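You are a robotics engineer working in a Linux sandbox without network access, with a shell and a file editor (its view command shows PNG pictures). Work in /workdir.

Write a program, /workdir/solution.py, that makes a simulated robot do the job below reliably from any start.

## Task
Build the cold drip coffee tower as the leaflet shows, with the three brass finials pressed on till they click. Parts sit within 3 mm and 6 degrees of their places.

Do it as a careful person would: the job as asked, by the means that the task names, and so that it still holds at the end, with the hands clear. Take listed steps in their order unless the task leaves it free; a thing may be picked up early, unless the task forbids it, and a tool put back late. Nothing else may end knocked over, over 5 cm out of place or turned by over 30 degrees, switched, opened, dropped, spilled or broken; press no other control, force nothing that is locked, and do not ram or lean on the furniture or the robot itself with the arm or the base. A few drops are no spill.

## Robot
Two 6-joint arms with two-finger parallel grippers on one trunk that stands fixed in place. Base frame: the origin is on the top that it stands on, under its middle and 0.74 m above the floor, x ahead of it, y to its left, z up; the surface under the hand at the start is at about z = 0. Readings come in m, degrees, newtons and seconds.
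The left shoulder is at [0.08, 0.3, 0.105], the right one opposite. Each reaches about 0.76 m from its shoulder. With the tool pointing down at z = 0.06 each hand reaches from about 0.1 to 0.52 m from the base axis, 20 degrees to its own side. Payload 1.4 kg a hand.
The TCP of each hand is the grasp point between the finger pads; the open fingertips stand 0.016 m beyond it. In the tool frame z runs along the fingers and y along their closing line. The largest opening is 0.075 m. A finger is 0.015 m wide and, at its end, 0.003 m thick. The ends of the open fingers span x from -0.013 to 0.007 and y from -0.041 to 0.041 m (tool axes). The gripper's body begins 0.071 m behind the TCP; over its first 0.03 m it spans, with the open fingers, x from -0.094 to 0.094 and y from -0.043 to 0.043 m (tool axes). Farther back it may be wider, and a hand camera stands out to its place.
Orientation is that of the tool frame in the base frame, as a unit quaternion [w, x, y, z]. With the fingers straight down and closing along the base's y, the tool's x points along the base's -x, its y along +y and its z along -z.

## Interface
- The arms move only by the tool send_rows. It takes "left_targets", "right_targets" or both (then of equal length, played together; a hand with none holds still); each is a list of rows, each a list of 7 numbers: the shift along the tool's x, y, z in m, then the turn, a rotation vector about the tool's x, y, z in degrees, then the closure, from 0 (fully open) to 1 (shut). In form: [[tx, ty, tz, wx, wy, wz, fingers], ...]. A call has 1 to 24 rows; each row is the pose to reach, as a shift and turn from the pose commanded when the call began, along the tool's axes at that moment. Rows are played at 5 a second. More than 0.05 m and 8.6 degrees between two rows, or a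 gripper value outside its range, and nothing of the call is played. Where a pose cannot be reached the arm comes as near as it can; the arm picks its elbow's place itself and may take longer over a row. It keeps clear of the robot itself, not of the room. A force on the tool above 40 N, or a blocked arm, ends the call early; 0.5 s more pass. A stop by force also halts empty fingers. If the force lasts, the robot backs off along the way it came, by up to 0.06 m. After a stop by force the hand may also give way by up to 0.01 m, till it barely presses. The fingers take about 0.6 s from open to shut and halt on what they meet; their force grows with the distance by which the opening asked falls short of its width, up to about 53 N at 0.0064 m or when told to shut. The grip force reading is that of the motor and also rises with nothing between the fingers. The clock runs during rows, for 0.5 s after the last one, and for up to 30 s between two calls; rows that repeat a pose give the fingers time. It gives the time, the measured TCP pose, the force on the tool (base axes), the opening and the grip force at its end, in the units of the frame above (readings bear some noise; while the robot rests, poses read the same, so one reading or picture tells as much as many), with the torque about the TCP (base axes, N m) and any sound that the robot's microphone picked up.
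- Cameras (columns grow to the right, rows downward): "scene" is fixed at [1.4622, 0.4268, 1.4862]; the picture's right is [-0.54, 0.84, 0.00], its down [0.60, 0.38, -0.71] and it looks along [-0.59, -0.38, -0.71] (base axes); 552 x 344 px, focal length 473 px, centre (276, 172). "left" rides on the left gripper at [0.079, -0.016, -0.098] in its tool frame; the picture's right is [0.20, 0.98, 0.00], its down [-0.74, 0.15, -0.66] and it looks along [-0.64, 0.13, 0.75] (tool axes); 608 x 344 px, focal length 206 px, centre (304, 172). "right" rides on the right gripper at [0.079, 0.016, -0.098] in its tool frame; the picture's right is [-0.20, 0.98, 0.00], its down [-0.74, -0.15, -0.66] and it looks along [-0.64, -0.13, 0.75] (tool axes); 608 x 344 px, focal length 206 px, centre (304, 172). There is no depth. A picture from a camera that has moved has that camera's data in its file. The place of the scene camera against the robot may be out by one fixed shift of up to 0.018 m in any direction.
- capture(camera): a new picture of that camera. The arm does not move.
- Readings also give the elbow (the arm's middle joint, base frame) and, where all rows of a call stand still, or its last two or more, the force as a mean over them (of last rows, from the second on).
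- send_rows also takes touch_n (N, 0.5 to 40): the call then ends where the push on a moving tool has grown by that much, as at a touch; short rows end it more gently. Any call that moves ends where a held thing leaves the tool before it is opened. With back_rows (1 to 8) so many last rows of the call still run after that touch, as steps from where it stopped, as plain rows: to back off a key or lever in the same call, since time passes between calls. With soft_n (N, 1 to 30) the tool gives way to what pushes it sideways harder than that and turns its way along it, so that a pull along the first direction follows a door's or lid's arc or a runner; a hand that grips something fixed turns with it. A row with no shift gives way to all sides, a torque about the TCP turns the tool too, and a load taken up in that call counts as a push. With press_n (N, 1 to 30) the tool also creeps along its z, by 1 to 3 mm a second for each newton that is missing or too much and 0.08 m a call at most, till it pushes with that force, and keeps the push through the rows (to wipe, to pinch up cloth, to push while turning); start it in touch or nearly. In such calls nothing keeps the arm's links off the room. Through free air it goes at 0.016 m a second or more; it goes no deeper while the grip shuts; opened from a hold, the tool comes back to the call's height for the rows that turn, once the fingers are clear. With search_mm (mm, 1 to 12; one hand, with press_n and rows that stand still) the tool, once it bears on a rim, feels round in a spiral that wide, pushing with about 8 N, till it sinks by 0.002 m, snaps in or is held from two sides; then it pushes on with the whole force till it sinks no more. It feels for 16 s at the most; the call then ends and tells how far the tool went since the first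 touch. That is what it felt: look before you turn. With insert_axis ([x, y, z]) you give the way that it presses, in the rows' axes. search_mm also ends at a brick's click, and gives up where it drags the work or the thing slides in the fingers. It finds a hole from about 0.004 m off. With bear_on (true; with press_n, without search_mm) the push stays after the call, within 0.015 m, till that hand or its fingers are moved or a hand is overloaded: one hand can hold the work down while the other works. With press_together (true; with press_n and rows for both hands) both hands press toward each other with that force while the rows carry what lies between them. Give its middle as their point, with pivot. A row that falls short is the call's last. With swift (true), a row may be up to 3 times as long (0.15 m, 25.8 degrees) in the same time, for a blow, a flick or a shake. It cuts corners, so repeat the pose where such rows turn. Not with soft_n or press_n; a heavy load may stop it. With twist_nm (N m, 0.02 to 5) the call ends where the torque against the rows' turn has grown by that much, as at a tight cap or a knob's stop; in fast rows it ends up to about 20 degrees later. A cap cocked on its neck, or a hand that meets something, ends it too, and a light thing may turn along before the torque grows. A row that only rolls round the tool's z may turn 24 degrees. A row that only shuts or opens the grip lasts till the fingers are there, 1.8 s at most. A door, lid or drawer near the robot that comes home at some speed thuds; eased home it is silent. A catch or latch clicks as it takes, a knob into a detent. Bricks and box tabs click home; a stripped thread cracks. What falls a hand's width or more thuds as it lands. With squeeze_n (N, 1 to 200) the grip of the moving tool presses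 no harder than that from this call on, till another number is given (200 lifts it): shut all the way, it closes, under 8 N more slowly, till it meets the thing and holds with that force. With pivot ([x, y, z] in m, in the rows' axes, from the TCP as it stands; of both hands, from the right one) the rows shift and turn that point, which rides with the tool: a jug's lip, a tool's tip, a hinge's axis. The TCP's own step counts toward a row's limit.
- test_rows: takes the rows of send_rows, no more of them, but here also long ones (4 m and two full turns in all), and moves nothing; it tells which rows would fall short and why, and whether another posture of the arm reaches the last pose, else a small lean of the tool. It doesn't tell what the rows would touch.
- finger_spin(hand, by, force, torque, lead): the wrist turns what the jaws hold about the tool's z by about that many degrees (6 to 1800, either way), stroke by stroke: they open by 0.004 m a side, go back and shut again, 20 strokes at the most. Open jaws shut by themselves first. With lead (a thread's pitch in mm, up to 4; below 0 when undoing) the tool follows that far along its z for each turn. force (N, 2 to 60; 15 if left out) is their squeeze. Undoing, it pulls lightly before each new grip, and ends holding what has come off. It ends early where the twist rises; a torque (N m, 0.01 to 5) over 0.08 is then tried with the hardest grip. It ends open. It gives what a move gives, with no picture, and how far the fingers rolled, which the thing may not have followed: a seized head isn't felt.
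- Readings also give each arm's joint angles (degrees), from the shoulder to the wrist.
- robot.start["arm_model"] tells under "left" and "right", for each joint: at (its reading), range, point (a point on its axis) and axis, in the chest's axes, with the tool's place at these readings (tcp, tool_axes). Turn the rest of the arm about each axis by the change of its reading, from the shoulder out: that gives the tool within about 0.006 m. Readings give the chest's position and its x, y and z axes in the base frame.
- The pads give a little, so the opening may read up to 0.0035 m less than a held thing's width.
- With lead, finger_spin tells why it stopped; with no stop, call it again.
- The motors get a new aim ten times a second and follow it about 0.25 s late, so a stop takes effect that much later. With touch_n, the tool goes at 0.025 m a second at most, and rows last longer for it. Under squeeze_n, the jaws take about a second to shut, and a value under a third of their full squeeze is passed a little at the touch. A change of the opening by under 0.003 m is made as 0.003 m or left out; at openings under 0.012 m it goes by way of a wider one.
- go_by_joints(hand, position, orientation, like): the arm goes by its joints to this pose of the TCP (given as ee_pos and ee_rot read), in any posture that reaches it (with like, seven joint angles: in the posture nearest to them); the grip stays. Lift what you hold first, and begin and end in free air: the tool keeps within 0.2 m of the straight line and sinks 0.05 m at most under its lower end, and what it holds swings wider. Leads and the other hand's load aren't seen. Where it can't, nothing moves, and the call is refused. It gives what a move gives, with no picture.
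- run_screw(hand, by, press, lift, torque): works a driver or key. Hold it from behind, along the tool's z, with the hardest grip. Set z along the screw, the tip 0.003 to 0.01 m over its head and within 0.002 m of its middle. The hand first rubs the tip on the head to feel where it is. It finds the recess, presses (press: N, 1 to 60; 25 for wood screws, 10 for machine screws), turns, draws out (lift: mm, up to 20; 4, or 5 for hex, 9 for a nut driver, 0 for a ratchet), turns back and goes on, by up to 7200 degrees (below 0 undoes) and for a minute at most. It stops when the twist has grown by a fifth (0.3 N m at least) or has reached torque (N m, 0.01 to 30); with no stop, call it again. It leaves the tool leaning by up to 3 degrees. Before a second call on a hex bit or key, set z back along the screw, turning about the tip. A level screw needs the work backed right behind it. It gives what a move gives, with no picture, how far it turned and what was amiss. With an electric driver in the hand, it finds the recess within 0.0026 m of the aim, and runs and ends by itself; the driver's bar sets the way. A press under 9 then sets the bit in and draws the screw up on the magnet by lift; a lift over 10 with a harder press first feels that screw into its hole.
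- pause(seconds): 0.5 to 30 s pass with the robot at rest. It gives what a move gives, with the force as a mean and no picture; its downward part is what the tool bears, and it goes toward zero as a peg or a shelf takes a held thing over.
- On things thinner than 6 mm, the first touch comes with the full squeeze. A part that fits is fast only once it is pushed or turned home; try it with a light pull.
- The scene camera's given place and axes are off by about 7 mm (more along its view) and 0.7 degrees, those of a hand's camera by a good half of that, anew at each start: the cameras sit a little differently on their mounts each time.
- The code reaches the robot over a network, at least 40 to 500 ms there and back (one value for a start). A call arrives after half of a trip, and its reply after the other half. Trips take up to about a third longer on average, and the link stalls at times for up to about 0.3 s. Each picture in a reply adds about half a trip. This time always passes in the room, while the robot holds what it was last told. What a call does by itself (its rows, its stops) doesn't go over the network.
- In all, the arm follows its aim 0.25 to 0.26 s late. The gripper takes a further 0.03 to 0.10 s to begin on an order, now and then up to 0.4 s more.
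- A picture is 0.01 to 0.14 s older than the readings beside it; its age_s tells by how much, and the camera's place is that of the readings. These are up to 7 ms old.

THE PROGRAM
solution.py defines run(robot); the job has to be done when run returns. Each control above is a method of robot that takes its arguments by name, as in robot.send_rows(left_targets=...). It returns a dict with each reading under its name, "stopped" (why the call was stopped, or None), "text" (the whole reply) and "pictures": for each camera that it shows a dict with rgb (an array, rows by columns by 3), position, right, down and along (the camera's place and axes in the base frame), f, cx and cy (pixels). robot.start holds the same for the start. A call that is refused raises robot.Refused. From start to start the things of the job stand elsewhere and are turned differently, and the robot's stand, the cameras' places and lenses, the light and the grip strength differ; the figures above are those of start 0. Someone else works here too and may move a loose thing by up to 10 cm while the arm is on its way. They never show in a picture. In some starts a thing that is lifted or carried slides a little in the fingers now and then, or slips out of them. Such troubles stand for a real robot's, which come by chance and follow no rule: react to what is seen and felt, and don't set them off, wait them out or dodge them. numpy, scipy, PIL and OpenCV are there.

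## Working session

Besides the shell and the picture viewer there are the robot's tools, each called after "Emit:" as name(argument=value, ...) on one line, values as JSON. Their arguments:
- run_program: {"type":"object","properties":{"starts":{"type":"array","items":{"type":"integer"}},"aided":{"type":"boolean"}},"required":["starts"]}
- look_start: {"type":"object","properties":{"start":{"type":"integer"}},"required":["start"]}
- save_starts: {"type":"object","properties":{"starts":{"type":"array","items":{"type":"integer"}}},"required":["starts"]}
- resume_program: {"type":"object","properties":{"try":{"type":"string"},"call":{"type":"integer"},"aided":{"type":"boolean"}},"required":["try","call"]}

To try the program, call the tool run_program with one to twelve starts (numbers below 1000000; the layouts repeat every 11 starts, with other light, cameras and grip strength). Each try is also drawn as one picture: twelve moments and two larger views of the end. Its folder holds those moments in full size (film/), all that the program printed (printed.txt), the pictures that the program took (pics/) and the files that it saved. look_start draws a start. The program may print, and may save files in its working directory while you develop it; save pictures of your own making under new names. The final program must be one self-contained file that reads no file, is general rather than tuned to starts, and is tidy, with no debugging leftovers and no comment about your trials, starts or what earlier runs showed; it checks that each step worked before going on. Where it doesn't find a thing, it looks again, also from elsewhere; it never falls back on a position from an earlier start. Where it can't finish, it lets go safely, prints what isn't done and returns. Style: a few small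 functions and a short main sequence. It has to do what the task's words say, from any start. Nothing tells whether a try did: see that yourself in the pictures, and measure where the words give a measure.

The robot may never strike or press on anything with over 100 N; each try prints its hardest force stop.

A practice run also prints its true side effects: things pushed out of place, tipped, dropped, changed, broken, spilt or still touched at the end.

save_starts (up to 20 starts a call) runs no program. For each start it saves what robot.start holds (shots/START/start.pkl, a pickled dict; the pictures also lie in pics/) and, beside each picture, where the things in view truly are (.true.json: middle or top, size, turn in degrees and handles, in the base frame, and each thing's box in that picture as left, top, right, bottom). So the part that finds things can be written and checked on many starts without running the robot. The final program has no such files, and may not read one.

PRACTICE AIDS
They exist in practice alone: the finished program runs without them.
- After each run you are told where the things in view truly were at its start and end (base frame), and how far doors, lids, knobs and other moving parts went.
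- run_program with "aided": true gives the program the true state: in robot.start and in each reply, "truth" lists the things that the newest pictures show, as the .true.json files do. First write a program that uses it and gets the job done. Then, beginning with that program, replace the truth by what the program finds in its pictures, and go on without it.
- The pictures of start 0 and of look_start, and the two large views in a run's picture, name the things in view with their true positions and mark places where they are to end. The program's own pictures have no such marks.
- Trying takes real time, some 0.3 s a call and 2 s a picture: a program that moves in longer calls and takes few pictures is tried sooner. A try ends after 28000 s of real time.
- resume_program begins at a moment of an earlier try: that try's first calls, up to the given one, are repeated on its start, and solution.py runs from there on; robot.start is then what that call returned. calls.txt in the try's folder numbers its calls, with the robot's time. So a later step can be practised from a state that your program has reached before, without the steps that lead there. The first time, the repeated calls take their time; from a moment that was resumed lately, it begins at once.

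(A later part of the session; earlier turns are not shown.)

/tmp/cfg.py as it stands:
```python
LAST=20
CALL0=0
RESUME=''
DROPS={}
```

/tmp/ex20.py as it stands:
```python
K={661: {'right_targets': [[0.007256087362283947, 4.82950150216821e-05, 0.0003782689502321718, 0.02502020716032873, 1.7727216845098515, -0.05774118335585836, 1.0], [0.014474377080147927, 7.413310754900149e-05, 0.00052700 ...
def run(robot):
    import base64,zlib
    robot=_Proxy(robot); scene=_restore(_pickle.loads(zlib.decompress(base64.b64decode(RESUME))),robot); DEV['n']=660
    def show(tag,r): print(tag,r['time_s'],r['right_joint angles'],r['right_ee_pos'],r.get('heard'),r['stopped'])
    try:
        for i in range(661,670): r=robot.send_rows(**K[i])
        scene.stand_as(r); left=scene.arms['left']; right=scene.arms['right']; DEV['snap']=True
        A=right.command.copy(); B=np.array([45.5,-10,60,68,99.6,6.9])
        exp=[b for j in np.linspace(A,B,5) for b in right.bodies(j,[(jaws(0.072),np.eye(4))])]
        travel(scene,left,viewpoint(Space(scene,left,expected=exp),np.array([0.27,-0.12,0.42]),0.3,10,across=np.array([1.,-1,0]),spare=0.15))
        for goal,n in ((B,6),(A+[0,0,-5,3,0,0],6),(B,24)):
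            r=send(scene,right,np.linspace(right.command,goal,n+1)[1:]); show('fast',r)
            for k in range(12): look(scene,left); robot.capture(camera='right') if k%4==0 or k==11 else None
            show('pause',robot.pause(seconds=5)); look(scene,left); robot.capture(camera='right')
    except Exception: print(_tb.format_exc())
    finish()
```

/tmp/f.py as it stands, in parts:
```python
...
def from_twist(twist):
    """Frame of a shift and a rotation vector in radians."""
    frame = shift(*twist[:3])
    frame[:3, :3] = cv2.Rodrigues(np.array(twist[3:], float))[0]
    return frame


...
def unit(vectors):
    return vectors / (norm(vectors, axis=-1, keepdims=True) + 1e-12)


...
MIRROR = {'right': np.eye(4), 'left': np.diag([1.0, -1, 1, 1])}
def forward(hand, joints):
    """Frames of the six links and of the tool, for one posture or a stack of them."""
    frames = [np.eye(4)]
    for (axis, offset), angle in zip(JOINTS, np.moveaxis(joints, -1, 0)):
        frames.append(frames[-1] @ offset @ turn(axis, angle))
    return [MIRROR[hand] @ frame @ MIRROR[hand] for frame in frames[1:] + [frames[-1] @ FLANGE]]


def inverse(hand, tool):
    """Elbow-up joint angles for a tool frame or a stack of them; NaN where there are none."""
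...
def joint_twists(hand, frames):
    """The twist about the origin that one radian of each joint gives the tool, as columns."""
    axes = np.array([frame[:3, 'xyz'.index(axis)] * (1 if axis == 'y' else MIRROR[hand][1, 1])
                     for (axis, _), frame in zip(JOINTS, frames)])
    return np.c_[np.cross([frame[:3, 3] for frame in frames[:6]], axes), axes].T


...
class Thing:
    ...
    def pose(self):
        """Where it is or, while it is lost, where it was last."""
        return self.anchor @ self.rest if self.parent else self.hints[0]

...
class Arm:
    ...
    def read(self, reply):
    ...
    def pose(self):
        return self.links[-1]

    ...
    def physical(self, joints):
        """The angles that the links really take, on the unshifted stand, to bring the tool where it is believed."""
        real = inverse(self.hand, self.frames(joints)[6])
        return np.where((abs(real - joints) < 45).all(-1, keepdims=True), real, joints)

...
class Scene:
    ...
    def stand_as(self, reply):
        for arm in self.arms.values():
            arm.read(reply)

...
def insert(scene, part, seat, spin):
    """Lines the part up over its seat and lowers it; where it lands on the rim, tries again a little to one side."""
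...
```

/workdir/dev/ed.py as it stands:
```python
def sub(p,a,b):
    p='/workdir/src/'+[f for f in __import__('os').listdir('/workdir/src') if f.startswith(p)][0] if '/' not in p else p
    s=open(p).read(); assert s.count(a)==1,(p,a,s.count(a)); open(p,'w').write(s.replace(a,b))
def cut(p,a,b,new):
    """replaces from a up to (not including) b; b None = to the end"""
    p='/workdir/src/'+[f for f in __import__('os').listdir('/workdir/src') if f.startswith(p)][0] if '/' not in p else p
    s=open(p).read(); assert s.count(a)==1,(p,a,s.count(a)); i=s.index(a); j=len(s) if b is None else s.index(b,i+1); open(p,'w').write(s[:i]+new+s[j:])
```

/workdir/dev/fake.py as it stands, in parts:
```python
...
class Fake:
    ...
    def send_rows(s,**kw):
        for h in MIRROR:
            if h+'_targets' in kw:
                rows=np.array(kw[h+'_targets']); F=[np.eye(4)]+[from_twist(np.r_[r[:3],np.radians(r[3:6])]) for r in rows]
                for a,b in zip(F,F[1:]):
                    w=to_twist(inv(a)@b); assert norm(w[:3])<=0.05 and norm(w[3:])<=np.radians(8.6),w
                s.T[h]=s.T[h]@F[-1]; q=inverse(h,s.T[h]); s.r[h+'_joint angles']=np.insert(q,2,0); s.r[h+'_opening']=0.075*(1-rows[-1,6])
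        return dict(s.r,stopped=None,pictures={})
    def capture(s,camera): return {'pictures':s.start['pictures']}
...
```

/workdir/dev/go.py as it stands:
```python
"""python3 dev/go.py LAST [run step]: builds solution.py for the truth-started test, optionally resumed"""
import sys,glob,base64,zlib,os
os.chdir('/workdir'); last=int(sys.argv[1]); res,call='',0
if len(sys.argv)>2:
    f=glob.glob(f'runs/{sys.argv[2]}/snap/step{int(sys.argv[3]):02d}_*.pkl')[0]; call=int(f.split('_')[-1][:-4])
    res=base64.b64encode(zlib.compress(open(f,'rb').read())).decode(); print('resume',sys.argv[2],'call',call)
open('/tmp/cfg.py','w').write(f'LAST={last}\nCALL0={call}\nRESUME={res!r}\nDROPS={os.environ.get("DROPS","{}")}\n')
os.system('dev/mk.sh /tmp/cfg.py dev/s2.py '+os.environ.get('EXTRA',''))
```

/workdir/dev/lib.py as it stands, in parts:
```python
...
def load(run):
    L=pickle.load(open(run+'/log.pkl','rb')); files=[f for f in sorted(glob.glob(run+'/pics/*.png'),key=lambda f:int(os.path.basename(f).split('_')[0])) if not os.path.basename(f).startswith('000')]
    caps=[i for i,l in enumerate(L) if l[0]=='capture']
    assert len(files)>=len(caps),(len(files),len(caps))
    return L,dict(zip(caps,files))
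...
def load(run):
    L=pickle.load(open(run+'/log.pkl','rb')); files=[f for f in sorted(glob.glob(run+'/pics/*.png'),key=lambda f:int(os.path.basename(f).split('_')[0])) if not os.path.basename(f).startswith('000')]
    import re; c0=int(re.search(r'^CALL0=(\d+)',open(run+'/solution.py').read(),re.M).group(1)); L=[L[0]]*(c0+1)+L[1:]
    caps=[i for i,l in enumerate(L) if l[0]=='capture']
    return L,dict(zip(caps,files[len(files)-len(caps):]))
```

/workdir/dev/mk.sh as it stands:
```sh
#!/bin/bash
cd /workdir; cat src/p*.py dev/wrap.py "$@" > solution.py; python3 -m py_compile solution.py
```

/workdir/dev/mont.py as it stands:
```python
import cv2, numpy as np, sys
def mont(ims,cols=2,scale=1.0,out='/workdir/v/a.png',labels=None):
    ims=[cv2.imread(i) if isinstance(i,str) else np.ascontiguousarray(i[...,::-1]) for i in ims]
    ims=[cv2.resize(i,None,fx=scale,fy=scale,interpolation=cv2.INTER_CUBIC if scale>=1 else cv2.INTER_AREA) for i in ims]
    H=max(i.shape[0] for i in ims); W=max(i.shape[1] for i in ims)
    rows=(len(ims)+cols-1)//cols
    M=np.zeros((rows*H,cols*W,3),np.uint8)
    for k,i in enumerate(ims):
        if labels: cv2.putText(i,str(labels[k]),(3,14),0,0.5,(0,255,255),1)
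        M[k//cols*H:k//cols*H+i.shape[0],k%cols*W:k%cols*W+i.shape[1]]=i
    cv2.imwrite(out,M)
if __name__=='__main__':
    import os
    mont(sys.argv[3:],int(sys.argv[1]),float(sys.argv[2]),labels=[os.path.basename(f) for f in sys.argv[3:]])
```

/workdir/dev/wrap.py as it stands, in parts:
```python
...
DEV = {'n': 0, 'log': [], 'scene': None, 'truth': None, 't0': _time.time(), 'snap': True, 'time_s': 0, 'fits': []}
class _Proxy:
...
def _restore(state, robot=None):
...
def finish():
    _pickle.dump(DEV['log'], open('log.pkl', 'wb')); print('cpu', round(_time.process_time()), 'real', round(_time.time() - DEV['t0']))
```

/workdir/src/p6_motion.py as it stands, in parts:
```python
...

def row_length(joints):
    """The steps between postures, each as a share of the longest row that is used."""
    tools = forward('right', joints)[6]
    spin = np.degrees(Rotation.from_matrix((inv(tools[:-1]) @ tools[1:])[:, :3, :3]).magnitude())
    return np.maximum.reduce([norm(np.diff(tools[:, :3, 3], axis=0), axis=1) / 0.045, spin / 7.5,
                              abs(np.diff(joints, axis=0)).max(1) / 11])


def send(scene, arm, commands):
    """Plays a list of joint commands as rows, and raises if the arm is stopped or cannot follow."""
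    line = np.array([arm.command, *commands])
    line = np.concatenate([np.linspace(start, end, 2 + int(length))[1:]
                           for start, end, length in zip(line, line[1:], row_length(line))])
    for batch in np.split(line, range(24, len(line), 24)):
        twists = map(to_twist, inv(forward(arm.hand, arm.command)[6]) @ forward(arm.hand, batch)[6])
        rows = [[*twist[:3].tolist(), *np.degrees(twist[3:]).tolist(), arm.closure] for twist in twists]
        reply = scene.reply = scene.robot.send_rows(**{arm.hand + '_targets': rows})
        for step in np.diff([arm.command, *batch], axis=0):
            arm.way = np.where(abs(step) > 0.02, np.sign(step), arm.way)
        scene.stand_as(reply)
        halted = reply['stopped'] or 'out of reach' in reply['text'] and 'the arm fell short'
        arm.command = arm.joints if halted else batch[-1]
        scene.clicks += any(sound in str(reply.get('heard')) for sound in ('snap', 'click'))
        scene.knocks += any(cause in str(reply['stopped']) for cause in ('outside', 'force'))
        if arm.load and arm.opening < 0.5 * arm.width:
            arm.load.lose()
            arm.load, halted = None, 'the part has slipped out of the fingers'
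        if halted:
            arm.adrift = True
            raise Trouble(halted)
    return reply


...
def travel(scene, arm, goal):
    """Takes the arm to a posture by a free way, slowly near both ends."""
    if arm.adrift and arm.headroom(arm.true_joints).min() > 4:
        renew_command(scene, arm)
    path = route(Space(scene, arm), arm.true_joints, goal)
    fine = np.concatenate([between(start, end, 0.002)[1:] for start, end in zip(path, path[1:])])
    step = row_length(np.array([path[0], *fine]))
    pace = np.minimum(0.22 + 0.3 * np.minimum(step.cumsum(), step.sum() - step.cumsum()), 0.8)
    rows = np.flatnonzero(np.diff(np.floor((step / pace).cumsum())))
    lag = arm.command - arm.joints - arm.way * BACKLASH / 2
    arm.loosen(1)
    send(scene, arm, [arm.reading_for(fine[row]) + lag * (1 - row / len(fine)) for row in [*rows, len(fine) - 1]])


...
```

Emit:
resume_program(try="060_start111", call=660)

```text
start 111: the program ran to its end; ended at 1161 s after 12 calls; force stops 0; side effects: none; picture: runs/064_start111/film.png
truly, at the start (base frame, m): tower base middle [0.219, -0.272, 0.012], turned 81.0 degrees; drip dish middle [0.428, -0.171, 0.008], turned 99.0 degrees; small carafe middle [0.303, -0.104, 0.044], turned 74.0 degrees; white funnel middle [0.204, -0.096, 0.012], turned 115.0 degrees; pale post middle [0.241, -0.617, 0.091], turned 99.0 degrees; dark post middle [0.249, -0.667, 0.091], turned 99.0 degrees; pale post middle [0.191, -0.625, 0.091], turned 99.0 degrees; dark post middle [0.199, -0.675, 0.091], turned 99.0 degrees; pale post middle [0.142, -0.633, 0.091], turned 99.0 degrees; dark post middle [0.15, -0.683, 0.091], turned 99.0 degrees; tower shelf middle [0.403, -0.516, 0.006], turned 101.0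 degrees; tower shelf middle [0.165, -0.475, 0.006], turned 93.0 degrees; coffee cylinder middle [0.436, 0.003, 0.048], turned 103.0 degrees; red spreader middle [0.189, 0.018, 0.01], turned 89.0 degrees; water globe middle [0.397, 0.11, 0.049], turned 104.0 degrees; globe lid middle [0.193, 0.134, 0.009], turned 58.0 degrees
truly, at the end (base frame, m): tower base middle [0.254, -0.252, 0.012], turned 62.0 degrees; drip dish middle [0.27, -0.26, 0.027], turned 100.0 degrees; small carafe middle [0.268, -0.26, 0.066], turned 47.0 degrees; white funnel middle [0.269, -0.259, 0.114], turned 71.0 degrees; pale post middle [0.272, -0.328, 0.093], turned 106.0 degrees; dark post middle [0.271, -0.328, 0.23], turned -117.0 degrees; pale post middle [0.326, -0.224, 0.093], turned 107.0 degrees; dark post middle [0.326, -0.224, 0.23], turned -117.0 degrees; pale post middle [0.209, -0.228, 0.093], turned -177.0 degrees; dark post middle [0.208, -0.227, 0.23], turned -88.0 degrees; tower shelf middle [0.269, -0.276, 0.282], turned -178.0 degrees; tower shelf middle [0.254, -0.252, 0.155], turned 62.0 degrees; coffee cylinder middle [0.269, -0.26, 0.189], turned 78.0 degrees; steel filter middle [0.27, -0.26, 0.196], turned 50.0 degrees; red spreader middle [0.269, -0.261, 0.239], turned 29.0 degrees; water globe middle [0.397, 0.11, 0.049], turned 104.0 degrees
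Traceback (most recent call last):
  File "solution.py", line 2140, in run
    r=send(scene,right,np.linspace(right.command,goal,n+1)[1:]); show('fast',r)
  File "solution.py", line 2114, in send
    return _send(scene,arm,commands)
  File "solution.py", line 1018, in send
    raise Trouble(halted)
<run_path>.Trouble: stopped in row 6 (right hand): the arm was blocked; the commanded pose is now the measured one

cpu 1 real 24
```

```bash
cd /workdir; sed -i "s|            r=send(scene,right,np.linspace(right.command,goal,n+1)\[1:\]); show('fast',r)|            with contextlib.suppress(Trouble): send(scene,right,np.linspace(right.command,goal,n+1)[1:])\n            show('fast',scene.reply)|" /tmp/mkex.py; python3 /tmp/mkex.py 17; EXTRA=/tmp/ex20.py python3 dev/go.py 20 060_start111 17
```

```text
resume 060_start111 call 669
```

Emit:
resume_program(try="060_start111", call=660)

```text
start 111: the program ran to its end; ended at 1204 s after 71 calls; force stops 0; side effects: none; picture: runs/065_start111/film.png
truly, at the start (base frame, m): tower base middle [0.219, -0.272, 0.012], turned 81.0 degrees; drip dish middle [0.428, -0.171, 0.008], turned 99.0 degrees; small carafe middle [0.303, -0.104, 0.044], turned 74.0 degrees; white funnel middle [0.204, -0.096, 0.012], turned 115.0 degrees; pale post middle [0.241, -0.617, 0.091], turned 99.0 degrees; dark post middle [0.249, -0.667, 0.091], turned 99.0 degrees; pale post middle [0.191, -0.625, 0.091], turned 99.0 degrees; dark post middle [0.199, -0.675, 0.091], turned 99.0 degrees; pale post middle [0.142, -0.633, 0.091], turned 99.0 degrees; dark post middle [0.15, -0.683, 0.091], turned 99.0 degrees; tower shelf middle [0.403, -0.516, 0.006], turned 101.0 degrees; tower shelf middle [0.165,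 -0.475, 0.006], turned 93.0 degrees; coffee cylinder middle [0.436, 0.003, 0.048], turned 103.0 degrees; red spreader middle [0.189, 0.018, 0.01], turned 89.0 degrees; water globe middle [0.397, 0.11, 0.049], turned 104.0 degrees; globe lid middle [0.193, 0.134, 0.009], turned 58.0 degrees
truly, at the end (base frame, m): tower base middle [0.254, -0.252, 0.012], turned 62.0 degrees; drip dish middle [0.27, -0.26, 0.027], turned 100.0 degrees; small carafe middle [0.268, -0.259, 0.066], turned 47.0 degrees; white funnel middle [0.269, -0.259, 0.114], turned 70.0 degrees; pale post middle [0.272, -0.328, 0.093], turned 107.0 degrees; dark post middle [0.271, -0.327, 0.23], turned -114.0 degrees; pale post middle [0.326, -0.224, 0.093], turned 106.0 degrees; dark post middle [0.327, -0.224, 0.23], turned -116.0 degrees; pale post middle [0.209, -0.228, 0.093], turned -174.0 degrees; dark post middle [0.209, -0.227, 0.23], turned -87.0 degrees; tower shelf middle [0.269, -0.276, 0.282], turned -178.0 degrees; tower shelf middle [0.254, -0.252, 0.155], turned 62.0 degrees; coffee cylinder middle [0.269, -0.261, 0.189], turned 81.0 degrees; steel filter middle [0.27, -0.262, 0.196], turned 54.0 degrees; red spreader middle [0.269, -0.261, 0.239], turned 32.0 degrees; water globe middle [0.397, 0.11, 0.049], turned 104.0 degrees
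fast 1161.4 [44.6, -10.5, 0.0, 60.5, 67.9, 97.3, 4.1] [0.295, -0.0937, 0.4173] None stopped in row 6 (right hand): the arm was blocked; the commanded pose is now the measured one
pause 1172.3 [45.1, -10.5, 0.0, 60.5, 67.9, 98.1, 5.0] [0.2941, -0.093, 0.4175] None None
fast 1174.9 [73.8, -37.3, 0.0, 74.1, 90.2, 125.4, 25.2] [0.1685, -0.2166, 0.3831] None None
pause 1185.9 [71.7, -38.3, 0.0, 75.0, 87.7, 122.5, 22.7] [0.1679, -0.2136, 0.3847] None None
fast 1192.5 [45.0, -10.1, 0.0, 60.2, 68.5, 98.3, 6.5] [0.2945, -0.0926, 0.4153] None stopped in row 24 (right hand): the arm was blocked; the commanded pose is now the measured one
pause 1203.3 [45.4, -10.1, 0.0, 60.2, 68.5, 99.2, 6.5] [0.2945, -0.0927, 0.4156] None None
cpu 2 real 48
```

```bash
cd /workdir; cat > /tmp/q6.py <<'E'
import sys; sys.path.insert(0,'/workdir/dev')
from lib import *
from lib import _restore
run='runs/'+sys.argv[1]
L=pickle.load(open(run+'/log.pkl','rb'))
files=sorted(glob.glob(run+'/pics/*.png'),key=lambda f:int(os.path.basename(f).split('_')[0]))
caps=[i for i,l in enumerate(L) if l[0]=='capture']; F=dict(zip(caps,files[-len(caps):]))
groups=[];cur=None
for i,(n,kw,r) in enumerate(L):
    if n=='send_rows' and 'right_targets' in kw and i>10: cur=[];groups.append((r['time_s'],cur))
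    if n=='capture' and cur is not None and kw['camera']=='left': cur.append((r.get('time_s'),r['pictures']['left'].get('age_s'),F[i]))
sel=[]
for t0,g in groups:
    ims=[cv2.imread(f,0) for _,_,f in g]
    ref=ims[-1]; print('group',t0)
    for (t,age,f),im in zip(g,ims):
        fl=cv2.calcOpticalFlowFarneback(ref,im,None,0.5,5,25,5,7,1.5,0); m=norm(fl,axis=2)
        print('  ',t and round(t-t0,2),age,np.percentile(m,[90,95,98]).round(1))
    sel+=[g[0][2],g[3][2],g[-1][2]]
mont(sel,3,0.85,labels=[os.path.basename(f) for f in sel])
E
OMP_NUM_THREADS=1 python3 /tmp/q6.py 065_start111
```

```text
group 1161.4
   None 0.119 [1.7 3.4 5.7]
   None 0.107 [ 1.7  5.2 17.2]
   None 0.104 [ 1.7  5.7 15.6]
   None 0.108 [ 1.8  9.9 14.4]
   None 0.105 [ 2.9 13.9 18.2]
   None 0.126 [ 1.6  9.7 13.5]
   None 0.11 [1.3 5.1 7.1]
   None 0.11 [0.7 1.4 1.9]
   None 0.118 [0.2 0.3 0.8]
   None 0.122 [0.2 0.4 0.8]
   None 0.113 [0.2 0.3 0.4]
   None 0.12 [0.2 0.2 0.3]
   None 0.106 [0. 0. 0.]
group 1174.9
   None 0.101 [0.8 3.  7. ]
   None 0.118 [0.7 2.7 8.7]
   None 0.129 [0.9 3.4 9.1]
   None 0.123 [0.4 2.6 9. ]
   None 0.117 [0.8 3.3 8.4]
   None 0.104 [0.4 2.4 6.8]
   None 0.101 [0.6 2.3 6.2]
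   None 0.109 [0.5 2.  6.2]
   None 0.102 [0.6 2.1 6.1]
   None 0.133 [0.5 2.3 6.4]
   None 0.124 [0.4 1.6 5. ]
   None 0.101 [0.6 1.7 5. ]
   None 0.111 [0. 0. 0.]
group 1192.5
   None 0.121 [ 1.4  5.  13.5]
   None 0.109 [ 1.5  8.7 13.5]
   None 0.11 [ 2.2 11.2 15.2]
   None 0.11 [1.5 7.1 9.9]
   None 0.111 [1.1 2.9 4.2]
   None 0.128 [0.3 0.6 1.3]
   None 0.105 [0.3 0.5 1.2]
   None 0.133 [0.2 0.3 1.3]
   None 0.11 [0.3 0.6 1.2]
   None 0.124 [0.3 0.6 1.3]
   None 0.111 [0.2 0.4 1. ]
   None 0.105 [0.2 0.3 1.1]
   None 0.112 [0. 0. 0.]
```

View /workdir/v/a.png

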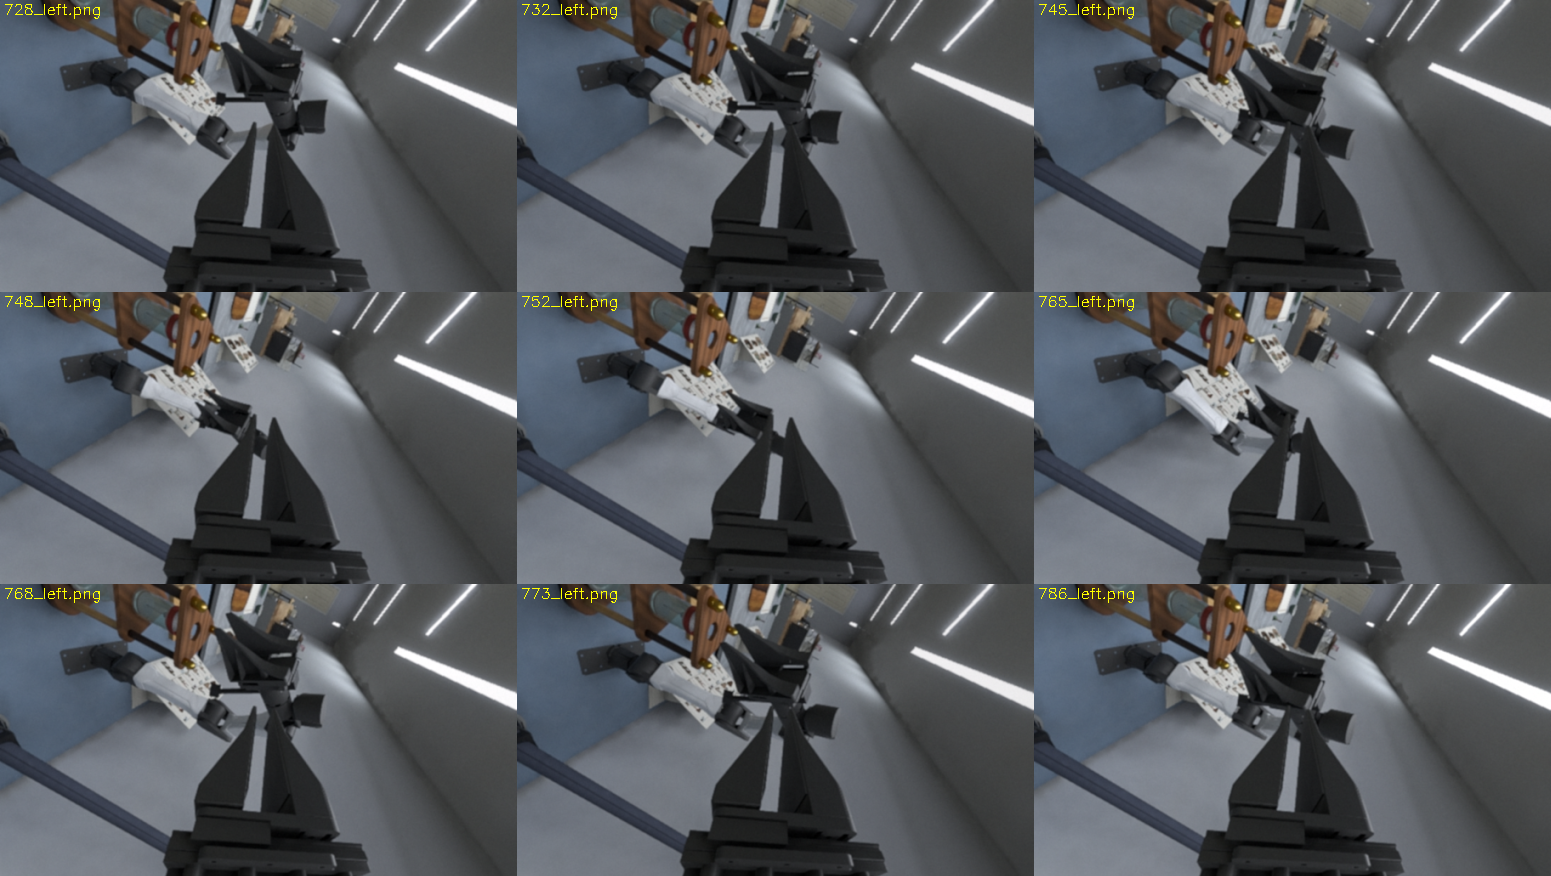

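```bash
cd /workdir; cat > /tmp/mkex.py <<'E'
import pickle,sys
L=pickle.load(open('/workdir/runs/060_start111/log.pkl','rb'))
K={i:L[i][1] for i in range(661,674)}
open('/tmp/ex20.py','w').write('K='+repr(K)+'''
def run(robot):
    import base64,zlib
    robot=_Proxy(robot); scene=_restore(_pickle.loads(zlib.decompress(base64.b64decode(RESUME))),robot); DEV['n']=660
    def show(tag,r): print(tag,r['time_s'],r['right_joint angles'],r['right_ee_pos'],r.get('heard'),r['stopped'])
    try:
        for i in range(661,672): r=robot.send_rows(**K[i])
        scene.stand_as(r); right=scene.arms['right']; show('at',r)
        A=right.command.copy(); B=np.array([45.5,-10,60,68,99.6,6.9])
        with contextlib.suppress(Trouble): send(scene,right,np.linspace(right.command,B,7)[1:])
        show('fast',scene.reply)
        for k in range(18): robot.capture(camera='right')
        show('pause',robot.pause(seconds=2)); robot.capture(camera='right')
    except Exception: print(_tb.format_exc())
    finish()
''')
E
python3 /tmp/mkex.py 17; EXTRA=/tmp/ex20.py python3 dev/go.py 20 060_start111 17
```

```text
resume 060_start111 call 669
```

Emit:
resume_program(try="060_start111", call=660)

```text
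start 111: the program ran to its end; ended at 1167 s after 32 calls; force stops 0; side effects: none; picture: runs/066_start111/film.png
truly, at the start (base frame, m): tower base middle [0.219, -0.272, 0.012], turned 81.0 degrees; drip dish middle [0.428, -0.171, 0.008], turned 99.0 degrees; small carafe middle [0.303, -0.104, 0.044], turned 74.0 degrees; white funnel middle [0.204, -0.096, 0.012], turned 115.0 degrees; pale post middle [0.241, -0.617, 0.091], turned 99.0 degrees; dark post middle [0.249, -0.667, 0.091], turned 99.0 degrees; pale post middle [0.191, -0.625, 0.091], turned 99.0 degrees; dark post middle [0.199, -0.675, 0.091], turned 99.0 degrees; pale post middle [0.142, -0.633, 0.091], turned 99.0 degrees; dark post middle [0.15, -0.683, 0.091], turned 99.0 degrees; tower shelf middle [0.403, -0.516, 0.006], turned 101.0 degrees; tower shelf middle [0.165, -0.475, 0.006], turned 93.0 degrees; coffee cylinder middle [0.436, 0.003, 0.048], turned 103.0 degrees; red spreader middle [0.189, 0.018, 0.01], turned 89.0 degrees; water globe middle [0.397, 0.11, 0.049], turned 104.0 degrees; globe lid middle [0.193, 0.134, 0.009], turned 58.0 degrees
truly, at the end (base frame, m): tower base middle [0.254, -0.252, 0.012], turned 62.0 degrees; drip dish middle [0.27, -0.26, 0.027], turned 100.0 degrees; small carafe middle [0.268, -0.26, 0.066], turned 47.0 degrees; white funnel middle [0.269, -0.259, 0.114], turned 71.0 degrees; pale post middle [0.272, -0.328, 0.093], turned 106.0 degrees; dark post middle [0.271, -0.327, 0.23], turned -116.0 degrees; pale post middle [0.326, -0.224, 0.093], turned 107.0 degrees; dark post middle [0.326, -0.223, 0.23], turned -116.0 degrees; pale post middle [0.209, -0.228, 0.093], turned -177.0 degrees; dark post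 middle [0.208, -0.227, 0.23], turned -89.0 degrees; tower shelf middle [0.269, -0.276, 0.282], turned -178.0 degrees; tower shelf middle [0.254, -0.251, 0.155], turned 62.0 degrees; coffee cylinder middle [0.269, -0.26, 0.189], turned 78.0 degrees; steel filter middle [0.27, -0.26, 0.196], turned 50.0 degrees; red spreader middle [0.269, -0.26, 0.239], turned 30.0 degrees; water globe middle [0.397, 0.11, 0.049], turned 104.0 degrees
at 1155.6 [44.4, -40.2, 0.0, 81.5, 79.8, 98.8, 6.5] [0.1801, -0.2109, 0.3694] None None
fast 1158.0 [45.3, -10.5, 0.0, 60.7, 67.9, 97.8, 4.2] [0.2932, -0.0919, 0.4163] None stopped in row 6 (right hand): the arm was blocked; the commanded pose is now the measured one
pause 1166.8 [45.8, -10.5, 0.0, 60.7, 67.9, 98.6, 5.0] [0.2925, -0.0912, 0.4165] None None
cpu 1 real 32
```

```bash
cd /workdir; cat > /tmp/q7.py <<'E'
import sys; sys.path.insert(0,'/workdir/dev')
from lib import *
from lib import _restore
from scipy.optimize import least_squares
run='runs/'+sys.argv[1]
L=pickle.load(open(run+'/log.pkl','rb'))
files=sorted(glob.glob(run+'/pics/*.png'),key=lambda f:int(os.path.basename(f).split('_')[0]))[-19:]
P=L[-1][2]['pictures']['right']; K=np.array([[P['f'],0,P['cx']],[0,P['f'],P['cy']],[0,0,1]])
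sc=_restore(pickle.load(open(f'runs/060_start111/snap/step17_669.pkl','rb'))); a=sc.arms['right']; print(a.physical(a.true_joints)-a.true_joints)
sc.stand_as(L[-2][2]); print(a.physical(a.true_joints)-a.true_joints); cam=a.camera.pose[:3,:3]
sift=cv2.SIFT_create(contrastThreshold=0.01)
ref=cv2.imread(files[-1],0); k0,d0=sift.detectAndCompute(ref,None)
for n,f in enumerate(files[:-1]):
    k,d=sift.detectAndCompute(cv2.imread(f,0),None)
    m=[x for x,y in cv2.BFMatcher().knnMatch(d,d0,k=2) if x.distance<0.75*y.distance]
    p=np.array([k[x.queryIdx].pt for x in m]); q=np.array([k0[x.trainIdx].pt for x in m])
    ok=~((abs(q[:,0]-304)<130)&(q[:,1]>130)); p,q=p[ok],q[ok]
    u,v=[unit(np.c_[x,np.ones(len(x))]@inv(K).T) for x in (p,q)]
    r=Rotation.align_vectors(v,u)[0]
    for s in (0.1,0.05,0.02,0.01):
        w=1/(1+(norm(r.apply(u)-v,axis=1)/s)**2)**2; r=Rotation.align_vectors(v,u,w)[0]
    print(round(0.36*(n+1)-0.1,2),len(p),np.degrees(cam@r.as_rotvec()).round(1), np.median(norm(p-q,axis=1)).round(1))
fr=forward('right',a.physical(a.true_joints)); print(joint_twists('right',fr)[3:].T.round(2))
mont(files[0:12:2],3,0.85)
E
OMP_NUM_THREADS=1 python3 /tmp/q7.py 066_start111
```

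```text
[-31.4353   1.0684   3.3154  -4.3507 -25.9943 -18.0665]
[-6.337   1.3563  0.8609 -3.4874 -5.6744 -3.1309]
0.26 218 [ 3.6  1.8 -4.3] 31.6
0.62 209 [ 4.   2.3 -5.1] 35.3
0.98 209 [ 4.3  2.7 -5.7] 42.2
1.34 215 [ 3.7  2.4 -5.6] 39.0
1.7 241 [ 2.7  1.9 -5.3] 36.4
2.06 254 [ 1.8  1.3 -4.9] 33.1
2.42 225 [ 0.7  0.6 -4.5] 29.2
2.78 264 [ 0.1  0.2 -3.8] 25.7
3.14 302 [ 0.   0.  -1.1] 7.7
3.5 392 [-0. -0. -0.] 0.3
3.86 409 [-0. -0. -0.] 0.3
4.22 410 [-0. -0. -0.] 0.3
4.58 410 [-0. -0. -0.] 0.3
4.94 431 [-0. -0. -0.] 0.3
5.3 405 [-0. -0. -0.] 0.3
5.66 403 [ 0. -0. -0.] 0.3
6.02 432 [-0. -0. -0.] 0.2
6.38 423 [ 0. -0. -0.] 0.2
[[ 0.    0.    1.  ]
 [-0.64  0.77  0.  ]
 [-0.64  0.77  0.  ]
 [-0.64  0.77  0.  ]
 [-0.42 -0.35 -0.84]
 [ 0.68  0.5  -0.55]]
```

View /workdir/v/a.png

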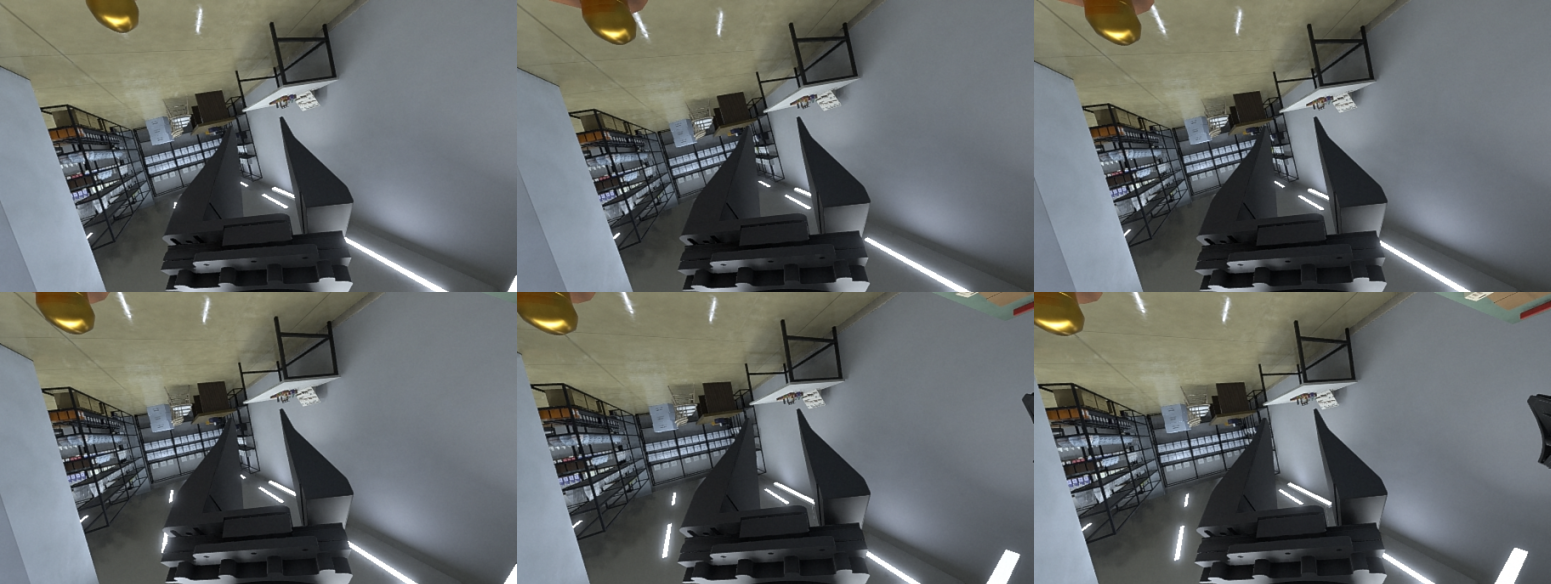

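```bash
cd /workdir; cp -r src /tmp/src_bak14b; cat > /tmp/e.py <<'E'
exec(open('/workdir/dev/ed.py').read())
sub('p6','''def row_length(joints):
    """The steps between postures, each as a share of the longest row that is used."""
    tools = forward('right', joints)[6]
    spin = np.degrees(Rotation.from_matrix((inv(tools[:-1]) @ tools[1:])[:, :3, :3]).magnitude())
    return np.maximum.reduce([norm(np.diff(tools[:, :3, 3], axis=0), axis=1) / 0.045, spin / 7.5,
                              abs(np.diff(joints, axis=0)).max(1) / 11])
''','''def row_length(arm, joints):
    """The steps between true postures, each as a share of the longest row that is used.

    Folded or stretched far, the links stand many degrees off their readings, and that can change only slowly.
    """
    tools = forward(arm.hand, joints)[6]
    spin = np.degrees(Rotation.from_matrix((inv(tools[:-1]) @ tools[1:])[:, :3, :3]).magnitude())
    stride, creep = (abs(np.diff(angles, axis=0)).max(1) for angles in (joints, arm.physical(joints) - joints))
    return np.max([norm(np.diff(tools[:, :3, 3], axis=0), axis=1) / 0.045, spin / 7.5, stride / 11, creep / 0.9], axis=0)
''')
sub('p6','''    line = np.concatenate([np.linspace(start, end, 2 + int(length))[1:]
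                           for start, end, length in zip(line, line[1:], row_length(line))])
''','''    lengths = row_length(arm, line - arm.joints + arm.true_joints)
    line = np.concatenate([np.linspace(start, end, 2 + int(length))[1:]
                           for start, end, length in zip(line, line[1:], lengths)])
''')
sub('p6','step = row_length(np.array([path[0], *fine]))','step = row_length(arm, np.array([path[0], *fine]))')
E
python3 /tmp/e.py; grep -n "row_length" src/*.py
cat > /tmp/q8.py <<'E'
# how fast does the link offset have to change in the logged calls?
import sys; sys.path.insert(0,'/workdir/dev')
from lib import *
from lib import _restore
def J(r,h): return np.array(r[h+'_joint angles'])[[0,1,3,4,5,6]]
for run in sorted(glob.glob('runs/060_*')):
    L=pickle.load(open(run+'/log.pkl','rb'))
    snaps={int(os.path.basename(f)[:-4].split('_')[0]):f for f in glob.glob(run+'/snap/[0-9]*.pkl')}
    out=[];rows0=rows1=0;sc=None;C={h:J(L[0][2],h) for h in MIRROR}; C={h:forward(h,C[h])[6] for h in C}
    for n,(name,kw,r) in enumerate(L):
        if n in snaps and (sc is None or n-last>25): sc=_restore(pickle.load(open(snaps[n],'rb'))); last=n
        if name=='go_by_joints': C[kw['hand']]=forward(kw['hand'],J(r,kw['hand']))[6]
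        if name!='send_rows': continue
        h='right' if 'right_targets' in kw else 'left'
        T=np.array([C[h]]+[C[h]@from_twist(np.r_[x[:3],np.radians(x[3:6])]) for x in kw[h+'_targets']]); C[h]=T[-1]
        if r['stopped'] or ('out of reach' in r['text'] and 'the arm fell short' in r['text']): C[h]=forward(h,J(r,h))[6]
        if sc is None: continue
        a=sc.arms[h]; q=inverse(h,T)
        if np.isnan(q).any(): continue
        a.read(r); q=q-a.joints+a.true_joints; D=a.physical(q)-q
        d=D[0].copy(); worst=0; 
        for k in range(1,len(q)):
            d+=np.clip(D[k]-d,-1.15,1.15); worst=max(worst,norm((forward(h,q[k]+d)[6]-forward(h,q[k]+D[k])[6])[:3,3]))
        left=abs(D[-1]-d).max()
        rows0+=len(q)-1; rows1+=np.maximum(1,abs(np.diff(D,axis=0)).max(1)/0.72).sum()
        if worst>0.012 or left>2: out.append((n,h[0],round(worst*1000),round(left,1)))
    print(run,rows0,int(rows1),out)
E
OMP_NUM_THREADS=1 python3 /tmp/q8.py
```

```text
src/p6_motion.py:8:def row_length(arm, joints):
src/p6_motion.py:22:    lengths = row_length(arm, line - arm.joints + arm.true_joints)
src/p6_motion.py:61:    step = row_length(arm, np.array([path[0], *fine]))
runs/060_start104 4343 4348 []
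runs/060_start105 3715 3729 [(324, 'l', 7, np.float64(2.2)), (667, 'l', 14, np.float64(0.0)), (702, 'l', 15, np.float64(0.0))]
runs/060_start106 3489 3535 [(652, 'r', 13, np.float64(0.0)), (655, 'r', 39, np.float64(6.0)), (656, 'r', 32, np.float64(2.0)), (669, 'r', 17, np.float64(0.0))]
runs/060_start107 3553 3553 []
runs/060_start108 3821 3826 []
runs/060_start109 3556 3573 []
runs/060_start110 3587 3592 []
runs/060_start111 3561 3745 [(625, 'r', 11, np.float64(4.9)), (669, 'r', 1, np.float64(2.2)), (673, 'r', 61, np.float64(3.7)), (716, 'r', 1, np.float64(2.2)), (722, 'r', 1, np.float64(3.1)), (730, 'r', 1, np.float64(2.5)), (736, 'r', 43, np.float64(5.8))]
runs/060_start122 3588 3776 [(249, 'r', 11, np.float64(4.4)), (649, 'r', 20, np.float64(11.2)), (686, 'r', 20, np.float64(0.0)), (823, 'r', 54, np.float64(9.5))]
runs/060_start133 3663 3851 [(469, 'r', 22, np.float64(0.0)), (620, 'r', 15, np.float64(8.3)), (625, 'r', 3, np.float64(2.1)), (636, 'r', 2, np.float64(4.0)), (654, 'r', 35, np.float64(0.0)), (772, 'r', 8, np.float64(2.2))]
```

```bash
cd /workdir; cat > /tmp/mkex.py <<'E'
import pickle,sys
L=pickle.load(open('/workdir/runs/060_start111/log.pkl','rb'))
K={i:L[i][1] for i in range(661,670)}
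open('/tmp/ex20.py','w').write('K='+repr(K)+'''
_run2=run
def run(robot):
    for i in range(661,670): r=robot.send_rows(**K[i])
    _run2(robot)
''')
E
python3 /tmp/mkex.py 17; EXTRA=/tmp/ex20.py python3 dev/go.py 20 060_start111 17
```

```text
resume 060_start111 call 669
```

Emit:
resume_program(try="060_start111", call=660)

```text
start 111: the program ran to its end; ended at 1485 s after 213 calls; force stops 0; side effects: none; picture: runs/067_start111/film.png
truly, at the start (base frame, m): tower base middle [0.219, -0.272, 0.012], turned 81.0 degrees; drip dish middle [0.428, -0.171, 0.008], turned 99.0 degrees; small carafe middle [0.303, -0.104, 0.044], turned 74.0 degrees; white funnel middle [0.204, -0.096, 0.012], turned 115.0 degrees; pale post middle [0.241, -0.617, 0.091], turned 99.0 degrees; dark post middle [0.249, -0.667, 0.091], turned 99.0 degrees; pale post middle [0.191, -0.625, 0.091], turned 99.0 degrees; dark post middle [0.199, -0.675, 0.091], turned 99.0 degrees; pale post middle [0.142, -0.633, 0.091], turned 99.0 degrees; dark post middle [0.15, -0.683, 0.091], turned 99.0 degrees; tower shelf middle [0.403, -0.516, 0.006], turned 101.0 degrees; tower shelf middle [0.165, -0.475, 0.006], turned 93.0 degrees; coffee cylinder middle [0.436, 0.003, 0.048], turned 103.0 degrees; red spreader middle [0.189, 0.018, 0.01], turned 89.0 degrees; water globe middle [0.397, 0.11, 0.049], turned 104.0 degrees; globe lid middle [0.193, 0.134, 0.009], turned 58.0 degrees
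truly, at the end (base frame, m): tower base middle [0.254, -0.252, 0.012], turned 62.0 degrees; drip dish middle [0.27, -0.26, 0.027], turned 100.0 degrees; small carafe middle [0.268, -0.26, 0.066], turned 47.0 degrees; white funnel middle [0.269, -0.259, 0.114], turned 70.0 degrees; pale post middle [0.271, -0.328, 0.093], turned 107.0 degrees; dark post middle [0.271, -0.329, 0.23], turned -114.0 degrees; pale post middle [0.327, -0.224, 0.093], turned 106.0 degrees; dark post middle [0.327, -0.225, 0.23], turned -116.0 degrees; pale post middle [0.209, -0.228, 0.093], turned -174.0 degrees; dark post middle [0.209, -0.229, 0.23], turned -87.0 degrees; tower shelf middle [0.269, -0.278, 0.282], turned -178.0 degrees; tower shelf middle [0.254, -0.253, 0.155], turned 62.0 degrees; coffee cylinder middle [0.269, -0.261, 0.189], turned 81.0 degrees; steel filter middle [0.269, -0.263, 0.196], turned 54.0 degrees; red spreader middle [0.269, -0.262, 0.239], turned 32.0 degrees; water globe middle [0.269, -0.261, 0.321], turned 76.0 degrees
undone []
cpu 35 real 300
```

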